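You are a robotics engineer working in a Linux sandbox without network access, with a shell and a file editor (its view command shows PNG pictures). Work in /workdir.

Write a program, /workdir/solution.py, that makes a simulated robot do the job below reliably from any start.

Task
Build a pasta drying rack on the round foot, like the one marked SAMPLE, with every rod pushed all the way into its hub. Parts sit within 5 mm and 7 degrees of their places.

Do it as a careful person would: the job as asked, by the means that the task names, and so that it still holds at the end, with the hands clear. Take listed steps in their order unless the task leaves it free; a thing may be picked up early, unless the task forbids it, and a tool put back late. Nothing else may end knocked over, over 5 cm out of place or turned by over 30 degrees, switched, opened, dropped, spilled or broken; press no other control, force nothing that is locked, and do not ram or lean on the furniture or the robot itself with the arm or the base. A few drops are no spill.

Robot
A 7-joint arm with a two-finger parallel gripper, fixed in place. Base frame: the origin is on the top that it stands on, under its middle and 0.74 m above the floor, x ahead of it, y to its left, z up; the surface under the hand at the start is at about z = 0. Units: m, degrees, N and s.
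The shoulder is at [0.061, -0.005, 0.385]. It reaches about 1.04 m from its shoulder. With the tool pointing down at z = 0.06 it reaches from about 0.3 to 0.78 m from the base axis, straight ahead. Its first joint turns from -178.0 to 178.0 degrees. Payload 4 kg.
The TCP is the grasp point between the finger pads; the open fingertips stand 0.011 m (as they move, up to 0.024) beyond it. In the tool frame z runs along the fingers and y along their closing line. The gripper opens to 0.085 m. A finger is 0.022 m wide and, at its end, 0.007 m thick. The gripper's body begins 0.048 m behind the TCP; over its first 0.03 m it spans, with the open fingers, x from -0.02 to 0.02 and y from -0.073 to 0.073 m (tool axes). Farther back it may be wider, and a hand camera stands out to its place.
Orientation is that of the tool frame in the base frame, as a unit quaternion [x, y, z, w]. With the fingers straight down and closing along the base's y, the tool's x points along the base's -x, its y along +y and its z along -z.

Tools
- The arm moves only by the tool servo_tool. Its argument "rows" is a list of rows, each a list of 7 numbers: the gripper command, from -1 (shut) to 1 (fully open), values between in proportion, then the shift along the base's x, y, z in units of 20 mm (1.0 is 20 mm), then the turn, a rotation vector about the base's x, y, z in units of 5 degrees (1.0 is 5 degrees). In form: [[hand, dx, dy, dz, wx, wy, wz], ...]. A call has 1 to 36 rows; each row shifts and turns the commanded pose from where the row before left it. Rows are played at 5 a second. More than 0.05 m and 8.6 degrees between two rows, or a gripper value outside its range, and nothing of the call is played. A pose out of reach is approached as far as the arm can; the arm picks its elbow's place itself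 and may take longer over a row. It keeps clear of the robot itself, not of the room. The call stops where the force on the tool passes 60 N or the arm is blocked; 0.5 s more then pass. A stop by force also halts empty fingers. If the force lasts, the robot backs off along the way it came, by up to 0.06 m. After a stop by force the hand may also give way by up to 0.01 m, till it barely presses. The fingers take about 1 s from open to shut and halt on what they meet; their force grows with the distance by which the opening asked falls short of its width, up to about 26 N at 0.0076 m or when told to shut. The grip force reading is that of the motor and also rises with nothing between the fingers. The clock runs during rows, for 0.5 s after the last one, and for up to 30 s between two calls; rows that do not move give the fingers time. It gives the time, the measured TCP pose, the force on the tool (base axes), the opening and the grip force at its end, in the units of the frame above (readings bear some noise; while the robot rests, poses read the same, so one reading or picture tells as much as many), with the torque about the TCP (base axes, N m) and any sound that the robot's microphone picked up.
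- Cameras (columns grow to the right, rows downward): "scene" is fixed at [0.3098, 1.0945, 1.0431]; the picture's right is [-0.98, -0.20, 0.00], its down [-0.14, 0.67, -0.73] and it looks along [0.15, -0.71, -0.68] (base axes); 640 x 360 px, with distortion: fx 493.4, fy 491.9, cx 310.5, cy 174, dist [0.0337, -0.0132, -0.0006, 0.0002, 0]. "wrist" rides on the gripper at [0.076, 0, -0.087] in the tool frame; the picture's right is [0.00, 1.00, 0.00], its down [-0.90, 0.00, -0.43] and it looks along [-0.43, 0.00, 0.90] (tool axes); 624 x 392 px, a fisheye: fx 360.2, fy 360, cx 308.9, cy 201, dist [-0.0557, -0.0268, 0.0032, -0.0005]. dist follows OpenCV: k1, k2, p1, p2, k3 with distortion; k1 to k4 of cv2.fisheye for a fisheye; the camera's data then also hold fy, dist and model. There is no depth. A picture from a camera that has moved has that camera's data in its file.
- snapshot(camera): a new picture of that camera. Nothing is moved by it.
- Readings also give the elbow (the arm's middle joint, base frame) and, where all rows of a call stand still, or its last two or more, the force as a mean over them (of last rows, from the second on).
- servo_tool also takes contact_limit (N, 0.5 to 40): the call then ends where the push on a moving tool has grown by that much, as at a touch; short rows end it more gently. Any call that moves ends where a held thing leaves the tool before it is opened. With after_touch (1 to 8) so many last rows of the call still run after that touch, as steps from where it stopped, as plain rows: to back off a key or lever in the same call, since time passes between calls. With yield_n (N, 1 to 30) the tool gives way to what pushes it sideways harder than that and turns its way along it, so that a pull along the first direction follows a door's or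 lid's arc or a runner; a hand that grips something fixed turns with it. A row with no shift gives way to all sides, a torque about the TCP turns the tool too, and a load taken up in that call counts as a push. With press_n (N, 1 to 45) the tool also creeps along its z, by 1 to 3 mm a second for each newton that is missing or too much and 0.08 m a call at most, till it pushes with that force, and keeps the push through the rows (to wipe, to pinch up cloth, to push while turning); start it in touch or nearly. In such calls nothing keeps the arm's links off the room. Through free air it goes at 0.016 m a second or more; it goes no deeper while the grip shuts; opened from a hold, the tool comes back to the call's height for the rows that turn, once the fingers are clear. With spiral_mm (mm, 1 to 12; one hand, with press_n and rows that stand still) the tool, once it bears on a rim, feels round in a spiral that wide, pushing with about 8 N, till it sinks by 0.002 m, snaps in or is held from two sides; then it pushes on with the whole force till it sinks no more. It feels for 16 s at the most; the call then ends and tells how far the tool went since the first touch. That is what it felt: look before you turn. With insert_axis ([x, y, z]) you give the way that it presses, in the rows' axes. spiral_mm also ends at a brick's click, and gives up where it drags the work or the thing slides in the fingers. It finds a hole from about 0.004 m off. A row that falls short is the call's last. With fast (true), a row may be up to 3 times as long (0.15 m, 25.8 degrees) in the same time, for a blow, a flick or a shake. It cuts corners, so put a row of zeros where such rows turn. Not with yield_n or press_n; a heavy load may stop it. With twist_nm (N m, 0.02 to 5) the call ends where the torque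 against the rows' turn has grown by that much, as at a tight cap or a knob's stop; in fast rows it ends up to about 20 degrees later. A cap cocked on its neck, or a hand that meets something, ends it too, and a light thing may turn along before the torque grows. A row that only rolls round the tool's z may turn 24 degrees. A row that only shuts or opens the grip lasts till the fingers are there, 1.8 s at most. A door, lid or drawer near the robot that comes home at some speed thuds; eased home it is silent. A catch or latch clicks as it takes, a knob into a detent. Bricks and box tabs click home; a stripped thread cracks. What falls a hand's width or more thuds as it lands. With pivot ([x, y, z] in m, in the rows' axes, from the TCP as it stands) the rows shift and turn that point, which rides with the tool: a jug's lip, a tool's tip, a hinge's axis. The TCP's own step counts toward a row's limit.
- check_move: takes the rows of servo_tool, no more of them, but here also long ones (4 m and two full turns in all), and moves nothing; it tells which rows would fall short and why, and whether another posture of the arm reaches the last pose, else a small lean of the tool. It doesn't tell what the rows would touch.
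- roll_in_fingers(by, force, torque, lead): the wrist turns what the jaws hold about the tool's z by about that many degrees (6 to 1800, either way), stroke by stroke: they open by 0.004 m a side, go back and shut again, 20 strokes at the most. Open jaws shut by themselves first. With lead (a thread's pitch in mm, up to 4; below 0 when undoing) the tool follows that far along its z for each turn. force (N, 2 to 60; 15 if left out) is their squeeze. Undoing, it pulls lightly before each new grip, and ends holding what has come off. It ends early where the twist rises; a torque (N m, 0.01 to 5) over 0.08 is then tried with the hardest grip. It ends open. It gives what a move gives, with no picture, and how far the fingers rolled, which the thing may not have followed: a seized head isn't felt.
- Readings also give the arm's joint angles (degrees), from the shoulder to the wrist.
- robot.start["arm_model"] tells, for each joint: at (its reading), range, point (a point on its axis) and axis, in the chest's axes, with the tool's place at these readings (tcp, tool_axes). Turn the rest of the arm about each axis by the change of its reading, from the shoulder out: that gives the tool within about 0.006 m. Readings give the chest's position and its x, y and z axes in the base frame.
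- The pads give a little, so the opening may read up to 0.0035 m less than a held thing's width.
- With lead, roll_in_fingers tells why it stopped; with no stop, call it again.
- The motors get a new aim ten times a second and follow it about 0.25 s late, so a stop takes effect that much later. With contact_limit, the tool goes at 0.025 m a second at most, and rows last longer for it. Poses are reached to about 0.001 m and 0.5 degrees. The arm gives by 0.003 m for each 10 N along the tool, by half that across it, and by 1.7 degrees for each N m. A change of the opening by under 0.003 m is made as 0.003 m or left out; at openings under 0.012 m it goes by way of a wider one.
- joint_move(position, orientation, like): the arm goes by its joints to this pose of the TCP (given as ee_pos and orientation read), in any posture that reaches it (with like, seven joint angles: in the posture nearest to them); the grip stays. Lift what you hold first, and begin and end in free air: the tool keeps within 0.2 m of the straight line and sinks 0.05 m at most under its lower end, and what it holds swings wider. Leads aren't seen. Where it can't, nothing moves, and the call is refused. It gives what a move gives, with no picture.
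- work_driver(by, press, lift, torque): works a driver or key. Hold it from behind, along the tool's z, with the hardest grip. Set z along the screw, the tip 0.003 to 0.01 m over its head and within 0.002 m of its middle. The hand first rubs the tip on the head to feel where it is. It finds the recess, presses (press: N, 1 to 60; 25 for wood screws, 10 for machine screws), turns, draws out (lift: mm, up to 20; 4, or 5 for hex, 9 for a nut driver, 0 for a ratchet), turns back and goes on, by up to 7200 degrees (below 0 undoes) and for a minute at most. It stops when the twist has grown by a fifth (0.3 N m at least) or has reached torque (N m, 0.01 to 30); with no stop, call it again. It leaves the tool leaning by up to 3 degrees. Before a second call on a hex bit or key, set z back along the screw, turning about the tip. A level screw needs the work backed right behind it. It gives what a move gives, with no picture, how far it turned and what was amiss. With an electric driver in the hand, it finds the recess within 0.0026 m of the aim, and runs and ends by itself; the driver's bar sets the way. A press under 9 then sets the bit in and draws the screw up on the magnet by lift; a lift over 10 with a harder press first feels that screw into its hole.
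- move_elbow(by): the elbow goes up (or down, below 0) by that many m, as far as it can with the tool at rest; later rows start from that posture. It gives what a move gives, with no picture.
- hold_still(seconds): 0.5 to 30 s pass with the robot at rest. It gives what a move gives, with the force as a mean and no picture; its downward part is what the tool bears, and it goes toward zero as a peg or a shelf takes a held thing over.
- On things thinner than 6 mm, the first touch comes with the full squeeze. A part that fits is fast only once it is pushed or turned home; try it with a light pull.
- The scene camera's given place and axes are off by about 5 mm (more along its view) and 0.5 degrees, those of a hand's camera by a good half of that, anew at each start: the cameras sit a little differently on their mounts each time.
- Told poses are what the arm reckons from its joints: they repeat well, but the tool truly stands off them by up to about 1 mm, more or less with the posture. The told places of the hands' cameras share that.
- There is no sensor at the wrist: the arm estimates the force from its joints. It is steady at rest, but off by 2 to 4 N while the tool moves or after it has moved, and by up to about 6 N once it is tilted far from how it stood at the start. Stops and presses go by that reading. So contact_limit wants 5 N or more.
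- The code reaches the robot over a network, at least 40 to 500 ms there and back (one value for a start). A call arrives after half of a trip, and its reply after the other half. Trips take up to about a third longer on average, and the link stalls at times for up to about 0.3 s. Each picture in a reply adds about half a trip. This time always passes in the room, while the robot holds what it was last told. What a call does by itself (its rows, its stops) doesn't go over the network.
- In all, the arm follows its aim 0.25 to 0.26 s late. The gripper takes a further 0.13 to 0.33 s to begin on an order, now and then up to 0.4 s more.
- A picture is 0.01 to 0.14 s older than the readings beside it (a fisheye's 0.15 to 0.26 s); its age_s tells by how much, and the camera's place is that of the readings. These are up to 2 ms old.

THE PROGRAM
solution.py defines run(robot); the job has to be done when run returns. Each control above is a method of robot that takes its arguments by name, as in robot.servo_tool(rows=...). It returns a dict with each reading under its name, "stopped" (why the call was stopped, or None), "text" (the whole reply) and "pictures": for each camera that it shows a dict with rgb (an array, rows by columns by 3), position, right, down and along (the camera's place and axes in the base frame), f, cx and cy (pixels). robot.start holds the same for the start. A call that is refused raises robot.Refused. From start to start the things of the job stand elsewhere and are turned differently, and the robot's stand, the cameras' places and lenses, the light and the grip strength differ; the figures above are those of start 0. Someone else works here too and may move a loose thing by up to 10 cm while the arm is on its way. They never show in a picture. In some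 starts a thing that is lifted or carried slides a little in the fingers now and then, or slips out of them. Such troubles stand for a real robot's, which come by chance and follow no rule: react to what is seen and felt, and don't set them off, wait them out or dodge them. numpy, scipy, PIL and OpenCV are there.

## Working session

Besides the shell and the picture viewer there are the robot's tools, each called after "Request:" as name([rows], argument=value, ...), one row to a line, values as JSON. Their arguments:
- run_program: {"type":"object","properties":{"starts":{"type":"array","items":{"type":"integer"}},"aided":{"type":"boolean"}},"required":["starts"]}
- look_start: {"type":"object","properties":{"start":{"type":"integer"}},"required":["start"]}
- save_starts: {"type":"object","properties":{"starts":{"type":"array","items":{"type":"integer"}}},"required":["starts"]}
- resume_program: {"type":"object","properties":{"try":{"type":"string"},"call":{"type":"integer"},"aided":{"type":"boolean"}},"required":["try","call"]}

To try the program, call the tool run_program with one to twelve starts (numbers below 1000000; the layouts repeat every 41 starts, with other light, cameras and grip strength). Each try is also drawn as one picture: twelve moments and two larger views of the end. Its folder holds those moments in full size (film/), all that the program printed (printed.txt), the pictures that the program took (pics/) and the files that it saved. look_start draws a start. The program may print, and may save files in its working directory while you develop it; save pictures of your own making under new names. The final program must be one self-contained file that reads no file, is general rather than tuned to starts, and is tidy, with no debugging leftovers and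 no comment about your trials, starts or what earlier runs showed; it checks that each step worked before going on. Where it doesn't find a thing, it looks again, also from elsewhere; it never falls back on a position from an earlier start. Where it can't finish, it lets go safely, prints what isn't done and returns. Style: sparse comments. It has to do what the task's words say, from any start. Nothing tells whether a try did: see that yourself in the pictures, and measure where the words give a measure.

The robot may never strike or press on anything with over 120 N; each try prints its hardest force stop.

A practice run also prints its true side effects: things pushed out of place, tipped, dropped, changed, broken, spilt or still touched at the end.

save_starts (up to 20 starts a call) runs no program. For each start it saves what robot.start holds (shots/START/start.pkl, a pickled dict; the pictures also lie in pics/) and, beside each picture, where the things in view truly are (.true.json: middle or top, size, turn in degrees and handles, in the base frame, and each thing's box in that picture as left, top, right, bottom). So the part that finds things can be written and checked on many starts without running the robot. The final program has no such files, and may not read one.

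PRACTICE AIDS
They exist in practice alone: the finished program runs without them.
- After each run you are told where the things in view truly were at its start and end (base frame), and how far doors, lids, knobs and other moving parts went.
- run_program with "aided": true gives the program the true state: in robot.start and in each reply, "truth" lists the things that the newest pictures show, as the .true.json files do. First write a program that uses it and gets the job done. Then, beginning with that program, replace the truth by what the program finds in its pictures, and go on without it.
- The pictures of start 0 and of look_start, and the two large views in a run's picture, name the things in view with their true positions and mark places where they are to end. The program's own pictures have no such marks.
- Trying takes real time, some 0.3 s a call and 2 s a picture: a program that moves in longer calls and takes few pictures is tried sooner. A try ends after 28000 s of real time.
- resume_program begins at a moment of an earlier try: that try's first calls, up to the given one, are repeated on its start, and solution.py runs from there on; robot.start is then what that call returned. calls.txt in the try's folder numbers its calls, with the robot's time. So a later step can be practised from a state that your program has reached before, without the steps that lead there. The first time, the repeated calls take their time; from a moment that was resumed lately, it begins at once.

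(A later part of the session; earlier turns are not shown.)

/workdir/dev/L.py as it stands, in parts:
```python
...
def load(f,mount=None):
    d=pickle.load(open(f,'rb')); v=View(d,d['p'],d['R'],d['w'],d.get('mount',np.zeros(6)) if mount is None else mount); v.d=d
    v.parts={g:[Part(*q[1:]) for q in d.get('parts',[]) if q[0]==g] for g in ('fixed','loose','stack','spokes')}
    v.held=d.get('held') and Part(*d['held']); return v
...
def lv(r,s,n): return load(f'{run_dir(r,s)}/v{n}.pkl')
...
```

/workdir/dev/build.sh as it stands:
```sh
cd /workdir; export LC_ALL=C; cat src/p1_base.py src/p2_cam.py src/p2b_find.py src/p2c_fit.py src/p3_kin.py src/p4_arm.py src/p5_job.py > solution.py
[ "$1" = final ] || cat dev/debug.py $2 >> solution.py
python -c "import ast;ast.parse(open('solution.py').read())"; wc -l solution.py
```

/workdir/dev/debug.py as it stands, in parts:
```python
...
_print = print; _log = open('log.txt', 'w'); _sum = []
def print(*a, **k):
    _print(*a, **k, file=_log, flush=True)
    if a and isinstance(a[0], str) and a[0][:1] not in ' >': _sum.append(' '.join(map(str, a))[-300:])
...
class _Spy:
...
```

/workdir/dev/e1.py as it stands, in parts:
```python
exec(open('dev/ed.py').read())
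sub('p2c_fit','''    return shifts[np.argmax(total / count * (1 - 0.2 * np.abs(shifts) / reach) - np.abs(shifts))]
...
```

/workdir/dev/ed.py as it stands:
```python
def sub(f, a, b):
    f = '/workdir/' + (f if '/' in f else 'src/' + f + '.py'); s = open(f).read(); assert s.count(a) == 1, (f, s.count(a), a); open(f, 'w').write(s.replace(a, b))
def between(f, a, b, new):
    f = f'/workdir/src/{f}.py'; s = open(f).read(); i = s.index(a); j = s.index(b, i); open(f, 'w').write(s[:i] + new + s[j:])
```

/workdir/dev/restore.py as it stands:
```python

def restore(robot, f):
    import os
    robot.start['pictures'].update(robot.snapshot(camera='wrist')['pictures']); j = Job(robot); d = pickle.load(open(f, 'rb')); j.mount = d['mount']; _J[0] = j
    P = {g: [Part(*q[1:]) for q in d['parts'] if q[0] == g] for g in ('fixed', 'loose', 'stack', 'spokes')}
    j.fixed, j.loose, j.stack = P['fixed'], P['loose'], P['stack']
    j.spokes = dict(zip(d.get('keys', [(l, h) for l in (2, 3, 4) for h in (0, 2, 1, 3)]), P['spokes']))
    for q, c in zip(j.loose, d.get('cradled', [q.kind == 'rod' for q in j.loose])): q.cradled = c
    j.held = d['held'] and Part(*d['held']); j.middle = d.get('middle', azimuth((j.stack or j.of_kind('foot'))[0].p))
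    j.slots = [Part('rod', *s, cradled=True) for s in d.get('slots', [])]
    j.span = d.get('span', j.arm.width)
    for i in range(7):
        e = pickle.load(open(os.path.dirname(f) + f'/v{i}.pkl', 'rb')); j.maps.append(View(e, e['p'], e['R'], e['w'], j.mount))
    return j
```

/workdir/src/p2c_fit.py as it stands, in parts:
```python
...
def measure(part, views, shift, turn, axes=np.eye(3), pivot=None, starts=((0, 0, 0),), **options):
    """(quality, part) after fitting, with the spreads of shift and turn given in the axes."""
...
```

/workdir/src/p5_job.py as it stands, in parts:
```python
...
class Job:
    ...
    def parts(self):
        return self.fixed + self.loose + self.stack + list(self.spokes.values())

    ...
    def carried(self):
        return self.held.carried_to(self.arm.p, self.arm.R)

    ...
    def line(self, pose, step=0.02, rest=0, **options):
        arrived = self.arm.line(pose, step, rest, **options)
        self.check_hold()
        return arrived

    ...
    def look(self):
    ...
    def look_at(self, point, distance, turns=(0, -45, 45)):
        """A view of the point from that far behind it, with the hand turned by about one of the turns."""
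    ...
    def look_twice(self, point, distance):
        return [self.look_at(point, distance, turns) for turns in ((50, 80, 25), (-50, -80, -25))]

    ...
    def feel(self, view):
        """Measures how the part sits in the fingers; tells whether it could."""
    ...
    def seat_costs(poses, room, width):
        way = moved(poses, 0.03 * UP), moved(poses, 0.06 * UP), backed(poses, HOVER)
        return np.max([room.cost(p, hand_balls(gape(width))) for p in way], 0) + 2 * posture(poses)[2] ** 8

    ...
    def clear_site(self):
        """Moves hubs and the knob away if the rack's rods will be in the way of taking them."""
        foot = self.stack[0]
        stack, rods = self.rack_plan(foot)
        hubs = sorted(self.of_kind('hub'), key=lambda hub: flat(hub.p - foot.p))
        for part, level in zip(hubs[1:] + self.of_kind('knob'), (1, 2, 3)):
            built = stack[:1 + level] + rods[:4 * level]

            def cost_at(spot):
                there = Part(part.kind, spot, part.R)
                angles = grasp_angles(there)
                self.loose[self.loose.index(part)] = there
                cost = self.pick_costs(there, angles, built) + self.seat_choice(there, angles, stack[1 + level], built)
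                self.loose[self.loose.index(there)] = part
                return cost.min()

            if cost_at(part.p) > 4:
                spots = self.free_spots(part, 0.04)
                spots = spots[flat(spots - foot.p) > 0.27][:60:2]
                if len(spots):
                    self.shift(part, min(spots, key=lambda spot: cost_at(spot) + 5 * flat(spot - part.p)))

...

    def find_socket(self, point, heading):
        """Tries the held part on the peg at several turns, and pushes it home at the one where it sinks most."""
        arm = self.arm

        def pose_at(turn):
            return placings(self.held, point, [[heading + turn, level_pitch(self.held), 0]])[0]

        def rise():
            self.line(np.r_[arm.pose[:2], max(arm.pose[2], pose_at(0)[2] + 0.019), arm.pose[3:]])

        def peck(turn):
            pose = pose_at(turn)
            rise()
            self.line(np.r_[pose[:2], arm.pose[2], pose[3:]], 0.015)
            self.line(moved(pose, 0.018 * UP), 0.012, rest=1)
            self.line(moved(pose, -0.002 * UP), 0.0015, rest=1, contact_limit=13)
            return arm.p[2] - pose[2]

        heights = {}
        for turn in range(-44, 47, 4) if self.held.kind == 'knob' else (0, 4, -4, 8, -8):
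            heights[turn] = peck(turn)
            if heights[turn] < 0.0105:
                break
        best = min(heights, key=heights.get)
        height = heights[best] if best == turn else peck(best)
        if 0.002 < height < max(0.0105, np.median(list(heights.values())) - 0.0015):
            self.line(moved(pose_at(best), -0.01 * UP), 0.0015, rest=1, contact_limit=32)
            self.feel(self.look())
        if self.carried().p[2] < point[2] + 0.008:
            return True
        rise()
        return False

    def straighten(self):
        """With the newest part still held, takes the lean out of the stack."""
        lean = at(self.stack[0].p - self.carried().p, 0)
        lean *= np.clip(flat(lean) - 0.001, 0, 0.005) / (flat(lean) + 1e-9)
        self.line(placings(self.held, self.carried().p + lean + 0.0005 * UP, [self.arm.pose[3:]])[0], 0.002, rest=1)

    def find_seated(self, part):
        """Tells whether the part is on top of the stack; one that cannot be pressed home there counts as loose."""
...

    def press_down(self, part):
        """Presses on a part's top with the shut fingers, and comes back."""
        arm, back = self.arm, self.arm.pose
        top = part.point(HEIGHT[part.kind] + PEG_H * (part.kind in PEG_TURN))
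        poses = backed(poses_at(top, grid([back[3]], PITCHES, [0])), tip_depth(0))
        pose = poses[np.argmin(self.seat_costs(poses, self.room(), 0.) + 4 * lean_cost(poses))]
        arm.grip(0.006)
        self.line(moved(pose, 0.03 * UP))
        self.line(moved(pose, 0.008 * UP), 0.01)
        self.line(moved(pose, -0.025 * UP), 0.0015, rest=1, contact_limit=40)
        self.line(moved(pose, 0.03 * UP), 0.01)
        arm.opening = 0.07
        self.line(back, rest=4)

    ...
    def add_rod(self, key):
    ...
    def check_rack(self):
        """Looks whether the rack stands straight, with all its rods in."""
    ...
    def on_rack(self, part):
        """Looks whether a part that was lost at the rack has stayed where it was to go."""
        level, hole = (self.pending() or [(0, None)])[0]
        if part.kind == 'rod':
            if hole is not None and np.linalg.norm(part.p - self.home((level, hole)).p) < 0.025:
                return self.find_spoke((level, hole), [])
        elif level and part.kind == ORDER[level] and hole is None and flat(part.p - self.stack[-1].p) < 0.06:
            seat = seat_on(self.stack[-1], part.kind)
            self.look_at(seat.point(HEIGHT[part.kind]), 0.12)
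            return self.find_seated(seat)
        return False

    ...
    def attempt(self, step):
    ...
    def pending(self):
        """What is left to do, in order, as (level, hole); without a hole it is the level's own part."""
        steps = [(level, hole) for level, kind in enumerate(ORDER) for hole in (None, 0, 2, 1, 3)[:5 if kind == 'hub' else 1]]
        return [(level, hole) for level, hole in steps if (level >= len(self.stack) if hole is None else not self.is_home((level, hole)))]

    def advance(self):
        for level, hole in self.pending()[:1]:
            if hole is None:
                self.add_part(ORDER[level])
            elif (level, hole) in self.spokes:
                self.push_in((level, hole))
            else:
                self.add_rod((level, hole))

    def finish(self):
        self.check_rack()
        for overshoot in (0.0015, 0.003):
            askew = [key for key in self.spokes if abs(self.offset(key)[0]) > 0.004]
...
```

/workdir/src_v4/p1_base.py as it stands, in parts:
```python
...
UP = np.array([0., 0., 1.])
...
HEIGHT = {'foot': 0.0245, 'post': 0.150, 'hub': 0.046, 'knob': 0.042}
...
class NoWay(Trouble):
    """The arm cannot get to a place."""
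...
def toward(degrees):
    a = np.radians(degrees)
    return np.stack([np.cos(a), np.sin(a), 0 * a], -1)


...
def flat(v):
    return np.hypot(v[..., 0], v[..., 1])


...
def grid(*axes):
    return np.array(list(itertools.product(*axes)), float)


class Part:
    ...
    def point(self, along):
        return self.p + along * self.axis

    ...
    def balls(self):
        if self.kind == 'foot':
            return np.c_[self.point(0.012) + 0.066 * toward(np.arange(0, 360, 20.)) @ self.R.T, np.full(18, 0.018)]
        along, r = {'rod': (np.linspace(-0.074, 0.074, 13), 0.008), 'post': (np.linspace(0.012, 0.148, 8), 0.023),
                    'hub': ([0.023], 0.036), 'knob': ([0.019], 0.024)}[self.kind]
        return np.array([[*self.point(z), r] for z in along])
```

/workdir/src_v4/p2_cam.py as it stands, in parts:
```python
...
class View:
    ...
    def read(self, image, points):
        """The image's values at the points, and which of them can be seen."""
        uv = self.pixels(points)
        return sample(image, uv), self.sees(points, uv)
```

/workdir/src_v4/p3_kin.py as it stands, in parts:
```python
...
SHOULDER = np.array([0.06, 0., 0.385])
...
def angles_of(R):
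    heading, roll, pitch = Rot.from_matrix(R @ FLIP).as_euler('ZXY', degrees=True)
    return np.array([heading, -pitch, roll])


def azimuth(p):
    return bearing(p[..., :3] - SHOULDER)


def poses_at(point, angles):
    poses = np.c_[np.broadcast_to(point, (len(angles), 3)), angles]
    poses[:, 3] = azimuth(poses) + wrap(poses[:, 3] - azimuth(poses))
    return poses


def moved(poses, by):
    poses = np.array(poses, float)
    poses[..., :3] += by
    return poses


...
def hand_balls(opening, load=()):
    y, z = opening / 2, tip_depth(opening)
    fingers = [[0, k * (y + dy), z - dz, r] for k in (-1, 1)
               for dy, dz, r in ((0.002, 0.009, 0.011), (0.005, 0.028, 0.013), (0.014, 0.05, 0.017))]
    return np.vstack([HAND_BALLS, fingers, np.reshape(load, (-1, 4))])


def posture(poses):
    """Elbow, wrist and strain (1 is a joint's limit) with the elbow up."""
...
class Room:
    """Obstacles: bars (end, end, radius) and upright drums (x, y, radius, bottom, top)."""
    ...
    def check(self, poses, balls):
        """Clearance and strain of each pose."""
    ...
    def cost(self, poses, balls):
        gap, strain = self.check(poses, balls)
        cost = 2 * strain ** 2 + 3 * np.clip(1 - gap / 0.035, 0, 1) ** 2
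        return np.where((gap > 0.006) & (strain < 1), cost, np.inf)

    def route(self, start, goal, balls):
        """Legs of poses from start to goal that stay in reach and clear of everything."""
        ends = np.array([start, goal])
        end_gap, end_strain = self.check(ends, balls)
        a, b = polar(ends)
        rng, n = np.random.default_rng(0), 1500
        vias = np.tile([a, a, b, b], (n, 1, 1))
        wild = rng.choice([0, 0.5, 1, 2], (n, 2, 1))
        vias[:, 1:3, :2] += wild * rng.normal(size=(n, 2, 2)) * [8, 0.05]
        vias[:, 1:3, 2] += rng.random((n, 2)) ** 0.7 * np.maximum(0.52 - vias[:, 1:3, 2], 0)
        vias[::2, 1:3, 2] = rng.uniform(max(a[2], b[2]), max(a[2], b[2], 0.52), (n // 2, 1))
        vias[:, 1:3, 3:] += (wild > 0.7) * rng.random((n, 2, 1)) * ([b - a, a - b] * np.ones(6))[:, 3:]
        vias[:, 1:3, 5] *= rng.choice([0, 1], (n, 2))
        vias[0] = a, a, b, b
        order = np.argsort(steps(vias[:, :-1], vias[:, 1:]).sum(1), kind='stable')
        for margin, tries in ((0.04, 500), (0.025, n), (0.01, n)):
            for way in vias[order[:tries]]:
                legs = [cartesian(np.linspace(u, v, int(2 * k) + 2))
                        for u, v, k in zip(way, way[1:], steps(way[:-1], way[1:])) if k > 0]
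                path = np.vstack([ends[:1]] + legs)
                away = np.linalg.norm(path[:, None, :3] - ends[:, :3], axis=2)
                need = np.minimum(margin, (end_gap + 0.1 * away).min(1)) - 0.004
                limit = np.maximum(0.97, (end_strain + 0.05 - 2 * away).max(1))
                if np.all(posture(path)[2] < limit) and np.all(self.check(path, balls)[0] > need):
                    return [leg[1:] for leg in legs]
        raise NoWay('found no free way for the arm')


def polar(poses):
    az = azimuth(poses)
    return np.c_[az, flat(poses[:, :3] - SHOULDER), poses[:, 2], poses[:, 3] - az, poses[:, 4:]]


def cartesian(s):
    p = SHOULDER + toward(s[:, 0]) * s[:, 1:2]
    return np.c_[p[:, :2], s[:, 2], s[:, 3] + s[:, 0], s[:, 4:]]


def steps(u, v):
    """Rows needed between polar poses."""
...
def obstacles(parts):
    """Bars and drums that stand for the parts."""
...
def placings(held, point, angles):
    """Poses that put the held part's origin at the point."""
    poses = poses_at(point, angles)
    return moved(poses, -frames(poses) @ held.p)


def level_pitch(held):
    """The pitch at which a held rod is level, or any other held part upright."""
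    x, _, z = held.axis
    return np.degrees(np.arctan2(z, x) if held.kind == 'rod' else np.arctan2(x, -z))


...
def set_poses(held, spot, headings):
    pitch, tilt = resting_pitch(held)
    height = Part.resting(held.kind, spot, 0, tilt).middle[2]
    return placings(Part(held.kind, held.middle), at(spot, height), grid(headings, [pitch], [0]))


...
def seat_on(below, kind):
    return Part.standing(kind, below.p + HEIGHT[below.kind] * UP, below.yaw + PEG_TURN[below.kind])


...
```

View /workdir/pics/a.png

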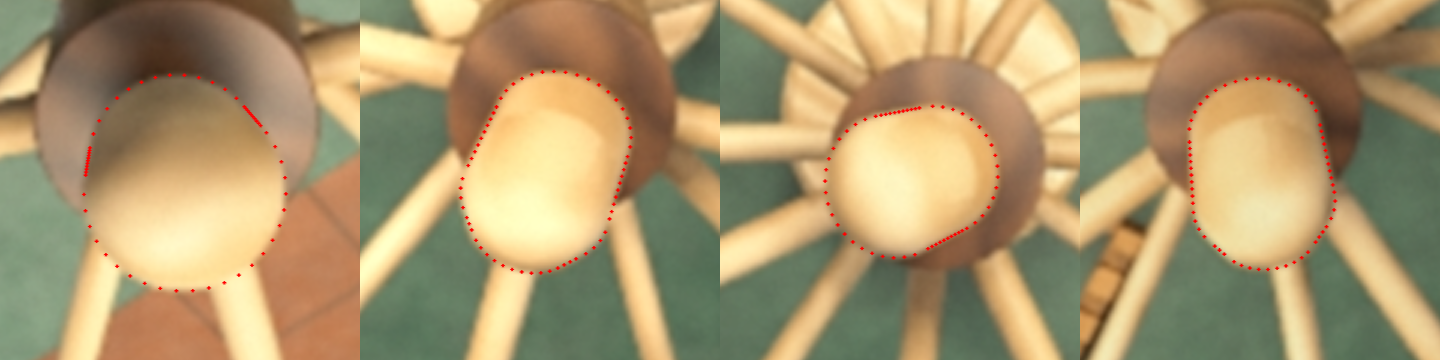

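```bash
cd /workdir && cat > dev/e2.py <<'E'
exec(open('dev/ed.py').read())
between('p5_job','    def find_socket(','    def straighten(','''    def find_socket(self, point, heading):
        """Tries the held part lightly on the peg at several turns and places, and pushes it home once it sinks."""
        arm, heights = self.arm, {}
        ring = 0.0013 * toward(np.arange(0, 360, 60))

        def trials():
            yield from ((turn, 0, 0) for turn in (range(-44, 47, 4) if self.held.kind == 'knob' else (0, 4, -4, 8, -8)))
            for change, shifts in ((3, [UP]), (-3, [UP]), (0, ring), (3, [UP]), (-3, [UP])):
                turn, x, y = min(heights, key=heights.get)
                yield from ((turn + change, x + dx, y + dy) for dx, dy, _ in shifts)

        for turn, x, y in trials():
            pose = placings(self.held, point + [x, y, 0], [[heading + turn, level_pitch(self.held), 0]])[0]
            self.line(np.r_[pose[:2], arm.pose[2], pose[3:]], 0.015)
            self.line(moved(pose, 0.018 * UP), 0.012, rest=1)
            self.line(moved(pose, -0.002 * UP), 0.0015, rest=1, contact_limit=13)
            height = heights[turn, x, y] = arm.p[2] - pose[2]
            if 0.002 < height < 0.0105:
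                self.line(moved(pose, -0.01 * UP), 0.0015, rest=1, contact_limit=32)
                self.feel(self.look())
            if height < 0.0105 and self.carried().p[2] < point[2] + 0.01:
                return True
            self.line(np.r_[arm.pose[:2], pose[2] + 0.019, arm.pose[3:]])
        return False

''')
sub('p5_job','''            self.look_at(seat.point(HEIGHT[part.kind]), 0.12)
            return self.find_seated(seat)
''','''            view = self.look_at(seat.point(HEIGHT[part.kind]), 0.12)
            return self.find_seated(seat) or self.find_cocked(seat, [view] + self.look_twice(seat.middle, 0.17))
''')
sub('p5_job','''    def press_down(self, part):''','''    def find_cocked(self, seat, views):
        """Tells whether a part hangs askew on the top peg; if so, it counts as loose."""
        starts = [(0, 0, 0.012, *tilt) for tilt in grid(*[[0, -14, 14]] * 2)]
        quality, found = measure(seat, views, [0.003, 0.003, 0.01], [12, 12, 0], starts=starts)
        if quality > 0.6:
            self.loose.append(found)
        return quality > 0.6

    def press_down(self, part):''')
sub('p5_job','''            else:
                self.add_rod((level, hole))
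''','''            else:
                self.add_rod((level, hole))
                if hole == 3:
                    self.check_rack()
''')
E
python dev/e2.py; ls dev; cat dev/drop.py; grep -n -E '^> (shift|clear_site|add_part knob)|^Set' runs/047_start28/log.txt runs/048_start32/log.txt runs/048_start4/log.txt | head -30 | cut -c1-150
```

```text
G.pkl
L.py
build.sh
c2.py
c3.py
c4.py
collect.py
crop.py
debug.py
drop.py
e1.py
e10.py
e11.py
e2.py
e3.py
e4.py
e5.py
e6.py
e7.py
e8.py
e9.py
ed.py
ends.py
entries.py
geo.py
judge.py
knob2.py
knobstat.py
lay.py
lib0.py
m.py
mounts.pkl
restore.py
scan.pkl
sv.py
t1.py
t10.py
t11.py
t2.py
t20.py
t21.py
t3.py
t30.py
t31.py
t32.py
t4.py
t5.py
t6.py
t7.py
t8.py
t9.py
tips.pkl
tr.py
wid.py
x.py

_rng = [None]; _due = [None]; _count = [0]
_P = {'rod': 0.2, 'post': 0.5, 'hub': 0.4, 'knob': 0.5, 'foot': 0.3}
def _lift(self, f=Job.lift):
    if _rng[0] is None: _rng[0] = np.random.default_rng(int(self.robot.start['pictures']['wrist']['rgb'].sum()))
    _due[0] = _rng[0].integers(3, 36) if _rng[0].random() < _P[self.held.kind] and self.setbacks < 2 else None
    f(self)
Job.lift = _lift
def _play2(self, poses, rest=0, f=Arm.play, **o):
    if _due[0] is None or not _J[0].held or o: return f(self, poses, rest, **o)
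    if _due[0] >= len(poses):
        _due[0] -= len(poses); return f(self, poses, rest, **o)
    k, _due[0], real = _due[0], None, self.robot
    class R:
        def servo_tool(s, rows):
            for r in rows[k:]: r[0] = min((_J[0].span + 0.03) / 0.0425 - 1, 1)
            real.servo_tool(rows=rows[:k + 3] + [[rows[-1][0], 0, 0, 0, 0, 0, 0]] * 2)
            o = real.servo_tool(rows=[[-1, 0, 0, 0, 0, 0, 0]]); o['stopped'] = 'injected'; return o
    print(f' INJECT {_J[0].held.kind} call {_T[1]}'); self.robot = R()
    try: return f(self, poses, rest, **o)
    finally: self.robot = real
Arm.play = _play2
runs/047_start28/log.txt:22:> shift foot[465.2  71.6   0. ]y45.0 [0.49  0.075 0.   ] t=122
runs/047_start28/log.txt:41:> shift foot[490.1  74.6   0. ]y129.1 [0.475 0.09  0.   ] t=161
runs/047_start28/log.txt:60:> clear_site t=206
runs/047_start28/log.txt:359:> add_part knob t=904
runs/047_start28/log.txt:366:Setback: found no free way for the arm.
runs/047_start28/log.txt:392:> add_part knob t=972
runs/048_start32/log.txt:21:> clear_site t=113
runs/048_start32/log.txt:22:> shift knob[623.8 188.6  -0. ]y-0.0 [0.49 0.3  0.  ] t=113
runs/048_start32/log.txt:26:Setback: the fingers missed the knob.
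runs/048_start32/log.txt:37:> clear_site t=161
runs/048_start32/log.txt:344:> add_part knob t=878
runs/048_start32/log.txt:351:Setback: found no free way for the arm.
runs/048_start32/log.txt:375:> add_part knob t=931
runs/048_start4/log.txt:19:> clear_site t=113
runs/048_start4/log.txt:258:Setback: the rod slid in the fingers.
runs/048_start4/log.txt:336:> add_part knob t=809
runs/048_start4/log.txt:337:> shift knob[388.1  21.8  -0. ]y-0.0 [0.16 0.45 0.  ] t=809
runs/048_start4/log.txt:344:Setback: found no way to set the knob down.
runs/048_start4/log.txt:347:Setback: found no way to set the knob down.
runs/048_start4/log.txt:373:> add_part knob t=927
runs/048_start4/log.txt:413:Setback: the knob does not sit on its peg.
runs/048_start4/log.txt:458:Setback: a knob was not found.
runs/048_start4/log.txt:477:> add_part knob t=1315
runs/048_start4/log.txt:500:Setback: a knob was not found.
runs/048_start4/log.txt:517:> add_part knob t=1541
runs/048_start4/log.txt:544:Setback: a knob was not found.
runs/048_start4/log.txt:563:> add_part knob t=1758
runs/048_start4/log.txt:581:Setback: a knob was not found.
runs/048_start4/log.txt:600:> add_part knob t=1925
runs/048_start4/log.txt:619:Setback: a knob was not found.
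```

```bash
cd /workdir && sed -n '22,42p;344,356p;375,382p' runs/048_start32/log.txt | cut -c1-210; echo; sed -n '359,370p;392,398p' runs/047_start28/log.txt | cut -c1-210
```

```text
> shift knob[623.8 188.6  -0. ]y-0.0 [0.49 0.3  0.  ] t=113
    elbow 0.03 [2.2, 62.4, -34.0] [11.1, 58.2, -14.4] None
      m [v23] q0.98 knob[623.6 188.5  -0. ]y-0.0 d[-0.1 -0.1 -0. ] tilt 0.0
    play True None miss [0.2 0.6 0.3] pose [138.5   0.    0. ] F [-1.2, -0.2, -0.4] 
Setback: the fingers missed the knob.
> recover t=127
> on_rack knob[623.6 188.5  -0. ]y-0.0 t=130
> check_rack t=130
    elbow 0.015 [24.1, 40.4, 32.4] [17.3, 38.5, 21.0] None
      m [v25,v26] q1.00 foot[555.3  36.7  -0. ]y69.2 d[-0.2 -0.6 -0. ] tilt 0.0
      m [v25,v26] q1.00 foot[555.3  36.7  -0. ]y69.2 d[-0. -0. -0.] tilt 0.0
> seek knob [0.6236 0.1885 0.02  ] t=140
> identify knob [0.6236 0.1885 0.02  ] t=140
    fit_fallen knob [v27,v28] [0.6236 0.1885 0.    ] -> [0.9483,knob[680.2 133.6  -0.3]y90.0] (array([-0.02,  0.03,  1.  ]), '')
    fit_fallen knob [v29,v30] [0.6798 0.1342 0.    ] -> [1.0000,knob[679.7 134.7   0.4]y90.0] (array([0.01, 0.01, 1.  ]), '')
> clear_site t=161
> add_part post t=161
      m [v31] q0.82 post[769.4  71.7   0. ]y0.0 d[-0.2 -0.1  0. ] tilt 0.0
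    play True None miss [ 0.4 -0.5 -0.1] pose [33.9 15.   0. ] F [-0.7, 0.5, -1.2] 
  pick post[769.5  71.7   0. ]y33.9 f -> None w=0.0161 pose=[ 0.767  0.07   0.178 33.872 15.     0.   ] q=[0.0, 58.1, -5.1, 56.8, -4.4, 52.6, 34.0] post[-42.6   0.  172.8]y0.1 ax[ 0.258 -0.002 -0.966]
      m [v32] q0.64 post[764.7  68.5  75.6]y33.6 d[0.6 0.7 0.6] tilt 0.1
> add_part knob t=878
      m [v132] q1.00 knob[680.  135.1   0. ]y-0.0 d[0.3 0.4 0. ] tilt 0.0
    play True None miss [0.  0.  0.5] pose [ 72.3 -22.5   0. ] F [-1.6, 0.4, 0.9] 
  pick knob[680.  135.1   0. ]y-0.0 f -> None w=0.032 pose=[  0.681   0.14    0.031  72.293 -22.5     0.   ] q=[21.5, 81.5, 2.8, 32.4, 14.6, 80.5, 47.5] knob[ 7.7  0.  31.3]y0.2 ax[-0.378 -0.002 -0.926]
      m [v133] q0.95 knob[683.3 144.6  74.4]y72.3 d[ 0.1  0.4 -0.3] tilt 0.9
      m [v133] q0.95 knob[683.3 144.8  74.5]y72.3 ax[-0.004  0.004  1.   ] d[ 0.1  0.6 -0.3] tilt 0.1
  feel v133 -> True knob[ 8.4 -0.  31.3]y0.2 ax[-0.377 -0.002 -0.926] lp=-22.1
Setback: found no free way for the arm.
> recover t=899
> put_away t=899
      m [v135] q0.95 knob[190.1 509.9  59.5]y45.3 d[0.3 0.2 0.1] tilt 0.5
      m [v135] q1.00 knob[190.  509.8  59.2]y45.3 ax[-0.006  0.004  1.   ] d[ 0.2  0.1 -0.1] tilt 0.0
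  feel v135 -> True knob[ 8.6 -0.  31.3]y0.2 ax[-0.377 -0.002 -0.926] lp=-22.1
> add_part knob t=931
      m [v139] q1.00 knob[190.3 509.6   0. ]y-0.0 d[-0. -0.  0.] tilt 0.0
    play True None miss [ 0.5  0.4 -0.5] pose [45.7  0.   0. ] F [-1.2, 0.0, 0.0] 
  pick knob[190.3 509.6   0. ]y-0.0 f -> None w=0.0317 pose=[ 0.19   0.51   0.032 45.659  0.     0.   ] q=[73.0, 58.3, -3.9, 89.4, 5.8, 32.4, -34.4] knob[-0.7  0.  32.2]y-0.1 ax[-0.    -0.004 -1.   ]
      m [v140] q0.90 knob[189.4 509.2  74.3]y45.7 ax[-0.007 -0.001  1.   ] d[-0.1 -0.  -0.5] tilt 0.4
      m [v140] q0.90 knob[189.5 509.4  74.8]y45.7 ax[-0.003  0.004  1.   ] d[ 0.1  0.1 -0. ] tilt 0.0
  feel v140 -> True knob[-0.5 -0.  32.2]y-0.1 ax[-0.    -0.004 -1.   ] lp=-0.0
      m [v141] q1.00 knob[574.6  83.9 357.7]y-111.1 ax[0.009 0.007 1.   ] d[ 0.1  0.3 -0.5] tilt 0.3

> add_part knob t=904
      m [v134] q1.00 knob[615.1 122.4  -0. ]y-0.0 d[-0.3  0.1  0. ] tilt 0.0
    play True None miss [-0.4  0.3  0.5] pose [-17.6 -22.5   0. ] F [2.1, -1.3, 4.3] 
  pick knob[615.1 122.4  -0. ]y-0.0 f -> None w=0.0316 pose=[  0.62    0.121   0.031 -17.567 -22.5     0.   ] q=[6.8, 76.7, -0.9, 44.7, -8.6, 79.3, -21.7] knob[ 8.4  0.  31.2]y-0.2 ax[-0.385  0.    -0.923]
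      m [v135] q1.00 knob[624.  119.4  74. ]y-17.6 d[-0.8  0.3  0.1] tilt 0.4
      m [v135] q1.00 knob[624.2 119.3  74.1]y-17.6 d[-0.5  0.3  0.2] tilt 0.0
  feel v135 -> True knob[ 7.8 -0.1 31.2]y-0.2 ax[-0.384  0.001 -0.923] lp=-22.6
Setback: found no free way for the arm.
> recover t=924
> put_away t=924
      m [v137] q1.00 knob[158.9 449.9  59.6]y-12.2 ax[ 0.009 -0.007  1.   ] d[-0.5  0.2 -0.4] tilt 0.6
      m [v137] q1.00 knob[159.4 449.8  60. ]y-12.2 ax[-0.001 -0.005  1.   ] d[-0.  0. -0.] tilt 0.1
> add_part knob t=972
    elbow 0.015 [34.7, 34.0, -32.4] [42.5, 31.4, -20.4] None
    elbow 0.022 [58.3, 49.7, -29.3] [69.8, 45.9, -11.0] None
      m [v143] q1.00 knob[160.6 450.1   0. ]y0.0 d[ 0.  -0.2  0. ] tilt 0.0
    play True None miss [0.4 0.1 0.5] pose [167.4   0.    0. ] F [0.8, -0.8, 4.9] 
  pick knob[160.6 450.1   0. ]y0.0 f -> None w=0.0316 pose=[  0.161   0.45    0.032 167.398   0.      0.   ] q=[72.0, 54.4, -8.0, 103.3, 17.1, 23.3, 75.0] knob[ 0.3  0.  33.4]y-0.0
      m [v144] q0.90 knob[159.7 450.2  74.9]y167.4 d[-0.4 -0.1  0.2] tilt 0.2
```

```bash
cd /workdir && cat > dev/e3.py <<'E'
exec(open('dev/ed.py').read())
sub('p3_kin','''    def route(self, start, goal, balls):
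        """Legs of poses from start to goal that stay in reach and clear of everything."""
''','''    def route(self, start, goal, balls):
        """Legs of poses from start to goal that stay in reach and clear of everything."""
        with contextlib.suppress(NoWay):
            return self.short_route(start, goal, balls)
        for turn in (25, -25):
            aloft = cartesian(np.array([[azimuth(start) + turn, 0.42, 0.45, polar(start[None])[0, 3] / 2, 0, 0]]))[0]
            with contextlib.suppress(NoWay):
                if np.isfinite(self.cost(aloft[None], balls)[0]):
                    return self.short_route(start, aloft, balls) + self.short_route(aloft, goal, balls)
        raise NoWay('found no free way for the arm')

    def short_route(self, start, goal, balls):
''')
sub('p3_kin','''                    return [leg[1:] for leg in legs]
        raise NoWay('found no free way for the arm')
''','''                    return [leg[1:] for leg in legs]
        raise NoWay
''')
sub('p5_job','''            if cost_at(part.p) > 4:''','''            if flat(part.p - foot.p) < 0.18 or cost_at(part.p) > 4:''')
E
python dev/e3.py; cat > dev/t6.py <<'E'
exec(open('dev/L.py').read())
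for a in ((48,32,133),(47,28,135),(48,4,120)):
    v=lv(*a); P=sum(v.parts.values(),[]); bars,drums=obstacles(P); mid=v.d['middle']
    room=Room(bars,drums+[[*(SHOULDER - 2.17 * toward(mid + turn))[:2], 2., 0., 2.] for turn in (-25, 25)])
    start=poses_at(v.p,angles_of(v.R)[None])[0]; balls=hand_balls(v.opening,v.held.balls())
    seat=seat_on(v.parts['stack'][-1],'knob')
    if a[1]==4:
        spot=np.array([.16,.45,0]); poses=set_poses(v.held,spot,azimuth(spot)+np.arange(0,360,15)); cost=Job.seat_costs(poses,room,.032); print(cost.round(1)); goal=moved(poses[cost.argmin()],.06*UP)
    else:
        poses = placings(v.held, seat.p, grid(seat.yaw+np.arange(4)*90, [level_pitch(v.held)], [0])); cost=Job.seat_costs(poses,room,.032); pose=poses[cost.argmin()]
        sights = np.array([moved(pose, 0.045 * UP - back * toward(pose[3])) for back in (0.05, 0.04, 0.025)]); goal=sights[np.argmin(posture(sights)[2].clip(0.85))]
    print(a,polar(np.array([start,goal])),room.check(np.array([start,goal]),balls))
    for f in (room.short_route,room.route):
        t=time.time()
        try: L=f(start,goal,balls); print(len(L),room.check(np.vstack(L),balls)[0].min(),time.time()-t)
        except NoWay: print('noway',time.time()-t)
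E
python dev/t6.py
```

```text
(48, 32, 133) [[  13.3954    0.642     0.1066   59.0463  -22.2926   -0.1605]
 [   8.7849    0.5185    0.3894 -119.8773  -22.221     0.    ]] (array([0.0168, 0.0394]), array([0.7201, 0.    ]))
noway 1.9385077953338623
4 0.015799607006441466 2.2634222507476807
(47, 28, 135) [[ 11.7028   0.5807   0.1059 -29.4675 -22.4963   0.0555]
 [ 17.6698   0.4044   0.3895 -65.0233 -22.6386   0.    ]] (array([0.0215, 0.0394]), array([0.3858, 0.    ]))
noway 2.7342464923858643
6 0.02768501142766399 6.597218990325928
[inf inf 1.8 1.3 inf inf inf inf inf inf inf inf inf inf inf inf inf inf inf 0.3 0.1 0.4 1.8 inf]
(48, 4, 120) [[  1.6067   0.352    0.1002 -27.9259 -44.9585  -0.0179]
 [ 76.5231   0.4655   0.0886 -59.0519 -44.9978   0.    ]] (array([0.0172, 0.055 ]), array([0., 0.]))
noway 5.200846433639526
6 0.006163853977810385 7.603712797164917
```

```bash
cd /workdir && cat > dev/e4.py <<'E'
exec(open('dev/ed.py').read())
between('p3_kin','    def route(','        ends = np.array([start, goal])','''    def route(self, start, goal, balls):
        """Legs of poses from start to goal that stay in reach and clear of everything."""
        turn, _, _, twist, _, _ = polar(start[None])[0]
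        aloft = cartesian(grid(turn + np.array([25, -25]), [0.42], [0.45], [twist / 2], [0], [0]))
        ways = [[start, goal]] + [[start, stop, goal] for stop in aloft[np.isfinite(self.cost(aloft, balls))]]
        for margin, way in [(0.04, ways[0]), *itertools.product((0.025, 0.01), ways)]:
            with contextlib.suppress(NoWay):
                return [leg for a, b in zip(way, way[1:]) for leg in self.legs(a, b, balls, margin)]
        raise NoWay('found no free way for the arm')

    def legs(self, start, goal, balls, margin):
        """The shortest of many random ways with two corners that keeps the margin."""
''')
between('p3_kin','        for margin, tries in (','def polar(','''        for way in vias[order[:500 if margin > 0.03 else n]]:
            legs = [cartesian(np.linspace(u, v, int(2 * k) + 2))
                    for u, v, k in zip(way, way[1:], steps(way[:-1], way[1:])) if k > 0]
            path = np.vstack([ends[:1]] + legs)
            away = np.linalg.norm(path[:, None, :3] - ends[:, :3], axis=2)
            need = np.minimum(margin, (end_gap + 0.1 * away).min(1)) - 0.004
            limit = np.maximum(0.97, (end_strain + 0.05 - 2 * away).max(1))
            if np.all(posture(path)[2] < limit) and np.all(self.check(path, balls)[0] > need):
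                return [leg[1:] for leg in legs]
        raise NoWay


''')
E
python dev/e4.py; sed -i 's/(room.short_route,room.route)/(room.route,)/' dev/t6.py; python dev/t6.py
cat > dev/x.py <<'E'
exec(open('/workdir/dev/restore.py').read())
def run(robot):
    j = restore(_Spy(robot), '/workdir/runs/048_start4/v128.pkl')
    try:
        for _ in range(10):
            if not j.pending(): j.attempt(j.finish)
            if not j.pending(): break
            j.attempt(j.advance)
    except Exception: print(traceback.format_exc()[-900:])
    print('END', j.pending()); _print(' | '.join(_sum)[-900:])
E
bash dev/build.sh dbg dev/x.py; python -c "
import pickle
for n in (128,133): print(pickle.load(open(f'/workdir/runs/048_start4/v{n}.pkl','rb'))['call'])"
```

```text
(48, 32, 133) [[  13.3954    0.642     0.1066   59.0463  -22.2926   -0.1605]
 [   8.7849    0.5185    0.3894 -119.8773  -22.221     0.    ]] (array([0.0168, 0.0394]), array([0.7201, 0.    ]))
4 0.015799607006441466 1.52677321434021
(47, 28, 135) [[ 11.7028   0.5807   0.1059 -29.4675 -22.4963   0.0555]
 [ 17.6698   0.4044   0.3895 -65.0233 -22.6386   0.    ]] (array([0.0215, 0.0394]), array([0.3858, 0.    ]))
4 0.02768501142766399 3.2758848667144775
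[inf inf 1.8 1.3 inf inf inf inf inf inf inf inf inf inf inf inf inf inf inf 0.3 0.1 0.4 1.8 inf]
(48, 4, 120) [[  1.6067   0.352    0.1002 -27.9259 -44.9585  -0.0179]
 [ 76.5231   0.4655   0.0886 -59.0519 -44.9978   0.    ]] (array([0.0172, 0.055 ]), array([0., 0.]))
4 0.006163853977810385 8.263679504394531
1955 solution.py
488
599
```

Request:
resume_program(try="048_start4", call=488)

```text
start 4: the program ran to its end; ended at 1131 s after 111 calls; force stops 0; side effects: none; picture: runs/049_start4/film.png
truly, at the start (base frame, m): round rack foot middle [0.488, 0.166, 0.02], turned -51.0 degrees; rack post middle [0.523, -0.032, 0.083], turned -163.0 degrees; rack hub middle [0.608, 0.277, 0.031], turned -141.0 degrees; drying rod middle [0.689, -0.213, 0.018], turned 131.0 degrees; drying rod middle [0.669, -0.19, 0.018], turned 131.0 degrees; drying rod middle [0.648, -0.166, 0.018], turned 131.0 degrees; drying rod middle [0.627, -0.142, 0.018], turned 131.0 degrees; rack hub middle [0.207, 0.417, 0.031], turned 49.0 degrees; drying rod middle [0.606, -0.118, 0.018], turned 131.0 degrees; drying rod middle [0.585, -0.094, 0.018], turned 131.0 degrees; drying rod middle [0.423, 0.345, 0.018], turned 122.0 degrees; drying rod middle [0.406, 0.372, 0.018], turned 122.0 degrees; rack hub middle [0.285, 0.139, 0.031], turned -19.0 degrees; drying rod middle [0.389, 0.399, 0.018], turned 122.0 degrees; drying rod middle [0.372, 0.427, 0.018], turned 122.0 degrees; drying rod middle [0.356, 0.454, 0.018], turned 122.0 degrees
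truly, at the end (base frame, m): round rack foot middle [0.487, 0.166, 0.02], turned -50.0 degrees; rack post middle [0.488, 0.166, 0.107], turned -140.0 degrees; rack hub middle [0.488, 0.167, 0.205], turned -139.0 degrees; drying rod middle [0.575, 0.184, 0.292], turned 103.0 degrees; drying rod middle [0.401, 0.153, 0.292], turned 100.0 degrees; drying rod middle [0.504, 0.08, 0.292], turned -169.0 degrees; drying rod middle [0.571, 0.136, 0.246], turned -109.0 degrees; rack hub middle [0.488, 0.167, 0.296], turned 100.0 degrees; drying rod middle [0.459, 0.084, 0.246], turned 161.0 degrees; drying rod middle [0.545, 0.1, 0.2], turned -139.0 degrees; drying rod middle [0.555, 0.224, 0.2], turned -50.0 degrees; drying rod middle [0.42, 0.11, 0.2], turned 130.0 degrees; rack hub middle [0.488, 0.167, 0.251], turned -20.0 degrees; drying rod middle [0.431, 0.234, 0.2], turned 39.0 degrees; drying rod middle [0.52, 0.249, 0.246], turned -22.0 degrees; drying rod middle [0.405, 0.197, 0.246], turned 70.0 degrees
END []
```

```bash
cd /workdir && grep -v fit_spoke runs/049_start4/log.txt | sed 's/play False.*miss/pf/' | cut -c1-90 | sed -n 10,60p; sed -i 's/v128/v133/; s/^    try:/    j.lost = [Part("knob", np.array([0.4877, 0.1673, 0.3208]))]; j.setbacks = 1\n    try:\n        j.recover()/' dev/x.py;  bash dev/build.sh dbg dev/x.py
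```

```text
  feel v2 -> True knob[ 2.8  0.1 32.4]y0.0 ax[-0.13  -0.002 -0.991] lp=-7.5
      m [v2] q0.88 hub[487.1 167.  266.5]y100.4 d[-0.1  0.1 -0. ] tilt 0.0
    pf [ 0.8 -0.  16.4] pose [-3.6 -7.5  0. ] F [-1.2, -0.3, 2.7] [30.6, 28.2, 18.4, 79.3,
    pf [ 0.5 -0.1 16.6] pose [ 0.4 -7.5  0. ] F [-0.5, -2.2, 0.9] [30.1, 28.0, 17.4, 79.6,
    pf [-0.5  0.3 16.6] pose [ 4.4 -7.5  0. ] F [-0.1, -0.2, 3.0] [30.0, 28.4, 16.3, 78.9,
    pf [ 0.3  0.2 16.2] pose [ 8.4 -7.5  0. ] F [-0.2, 1.3, 1.0] [29.7, 28.1, 15.2, 79.1, 
    pf [ 0.1 -0.1 15.8] pose [12.4 -7.5  0. ] F [1.2, -0.4, 3.4] [29.1, 28.3, 14.1, 78.8, 
    pf [ 0.7 -0.  15.2] pose [16.4 -7.5  0. ] F [-1.9, -0.8, 4.0] [28.8, 28.4, 13.1, 78.7,
    pf [ 0.3  0.2 14.8] pose [20.4 -7.5  0. ] F [-0.1, -0.8, 2.1] [28.6, 28.1, 12.1, 79.1,
    pf [ 0.3 -0.2 14.1] pose [24.4 -7.5  0. ] F [0.9, -1.4, 1.5] [28.5, 28.4, 11.1, 78.8, 
    pf [-0.3  0.2 10.8] pose [28.4 -7.5  0. ] F [-1.2, 0.3, 3.0] [27.9, 28.2, 10.0, 79.6, 
    pf [ 0.7  0.6 12. ] pose [28.4 -7.5  0. ] F [0.6, -4.3, 21.4] [27.9, 28.5, 9.7, 80.3, 
      m [v3] q1.00 knob[487.6 167.6 314. ]y28.8 ax[-0.013 -0.003  1.   ] d[-0.5 -0.3 -0.4]
      m [v3] q1.00 knob[487.8 167.7 314.4]y28.8 ax[-0.006  0.     1.   ] d[-0.3 -0.2  0. ]
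  feel v3 -> True knob[ 2.5  0.1 32.4]y0.0 ax[-0.129 -0.002 -0.992] lp=-7.4
> straighten t=998
  let_go -> knob[486.3 167.7 315.1]y28.8 ax[0.006 0.003 1.   ] pose=[ 0.497  0.173  0.417 
      m [v4] q0.90 knob[486.8 167.  314.2]y130.4 d[-0.3  0.   1.7] tilt 0.0
> press_down knob[486.8 167.  314.2]y130.4 t=1005
    pf [ 2.4  0.5 20.1] pose [28.4  0.   0. ] F [-1.7, -1.5, 33.7] [27.1, 21.5, 8.8, 85.6,
      m [v5] q0.94 knob[487.8 167.5 312.1]y130.4 d[ 0.7  0.5 -0.4] tilt 0.0
> check_rack t=1020
      m [v6,v7] q0.74 knob[488.  167.7 312.5]y130.4 d[ 0.9  0.7 -0. ] tilt 0.0
      m [v6,v7] q0.72 foot[487.3 167.   -0. ]y40.3 d[-0.7 -0.7  0. ] tilt 0.0
> align [2,2] 0.0015 t=1027
> align [2,1] 0.0015 t=1040
> align [2,3] 0.0015 t=1052
> align [3,2] 0.0015 t=1070
> align [3,1] 0.0015 t=1083
> check_rack t=1099
      m [v8,v9] q0.76 knob[488.2 167.7 312.5]y130.4 d[ 0.2  0.  -0. ] tilt 0.0
      m [v8,v9] q0.73 foot[487.3 167.3  -0. ]y40.3 d[-0.9 -0.5 -0. ] tilt 0.0
> align [3,3] 0.0030 t=1110
> check_rack t=1122
      m [v10,v11] q0.72 knob[488.  167.7 312.5]y130.4 d[-0.2 -0.  -0. ] tilt 0.0
      m [v10,v11] q0.72 foot[487.2 167.1  -0. ]y40.3 d[-0.7 -0.6  0. ] tilt 0.0
END []
1957 solution.py
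```

Request:
resume_program(try="048_start4", call=599)

```text
start 4: the program ran to its end; ended at 1396 s after 190 calls; force stops 0; side effects: none; picture: runs/050_start4/film.png
truly, at the start (base frame, m): round rack foot middle [0.488, 0.166, 0.02], turned -51.0 degrees; rack post middle [0.523, -0.032, 0.083], turned -163.0 degrees; rack hub middle [0.608, 0.277, 0.031], turned -141.0 degrees; drying rod middle [0.689, -0.213, 0.018], turned 131.0 degrees; drying rod middle [0.669, -0.19, 0.018], turned 131.0 degrees; drying rod middle [0.648, -0.166, 0.018], turned 131.0 degrees; drying rod middle [0.627, -0.142, 0.018], turned 131.0 degrees; rack hub middle [0.207, 0.417, 0.031], turned 49.0 degrees; drying rod middle [0.606, -0.118, 0.018], turned 131.0 degrees; drying rod middle [0.585, -0.094, 0.018], turned 131.0 degrees; drying rod middle [0.423, 0.345, 0.018], turned 122.0 degrees; drying rod middle [0.406, 0.372, 0.018], turned 122.0 degrees; rack hub middle [0.285, 0.139, 0.031], turned -19.0 degrees; drying rod middle [0.389, 0.399, 0.018], turned 122.0 degrees; drying rod middle [0.372, 0.427, 0.018], turned 122.0 degrees; drying rod middle [0.356, 0.454, 0.018], turned 122.0 degrees
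truly, at the end (base frame, m): round rack foot middle [0.487, 0.166, 0.02], turned -50.0 degrees; rack post middle [0.488, 0.167, 0.107], turned -140.0 degrees; rack hub middle [0.488, 0.167, 0.205], turned -140.0 degrees; drying rod middle [0.575, 0.184, 0.292], turned 103.0 degrees; drying rod middle [0.402, 0.152, 0.292], turned 101.0 degrees; drying rod middle [0.503, 0.08, 0.292], turned -170.0 degrees; drying rod middle [0.572, 0.138, 0.246], turned -107.0 degrees; rack hub middle [0.488, 0.167, 0.296], turned 100.0 degrees; drying rod middle [0.459, 0.084, 0.246], turned 161.0 degrees; drying rod middle [0.545, 0.1, 0.2], turned -139.0 degrees; drying rod middle [0.555, 0.224, 0.2], turned -50.0 degrees; drying rod middle [0.42, 0.11, 0.2], turned 129.0 degrees; rack hub middle [0.488, 0.167, 0.251], turned -20.0 degrees; drying rod middle [0.432, 0.235, 0.2], turned 39.0 degrees; drying rod middle [0.52, 0.249, 0.246], turned -22.0 degrees; drying rod middle [0.405, 0.198, 0.246], turned 70.0 degrees
END []
```

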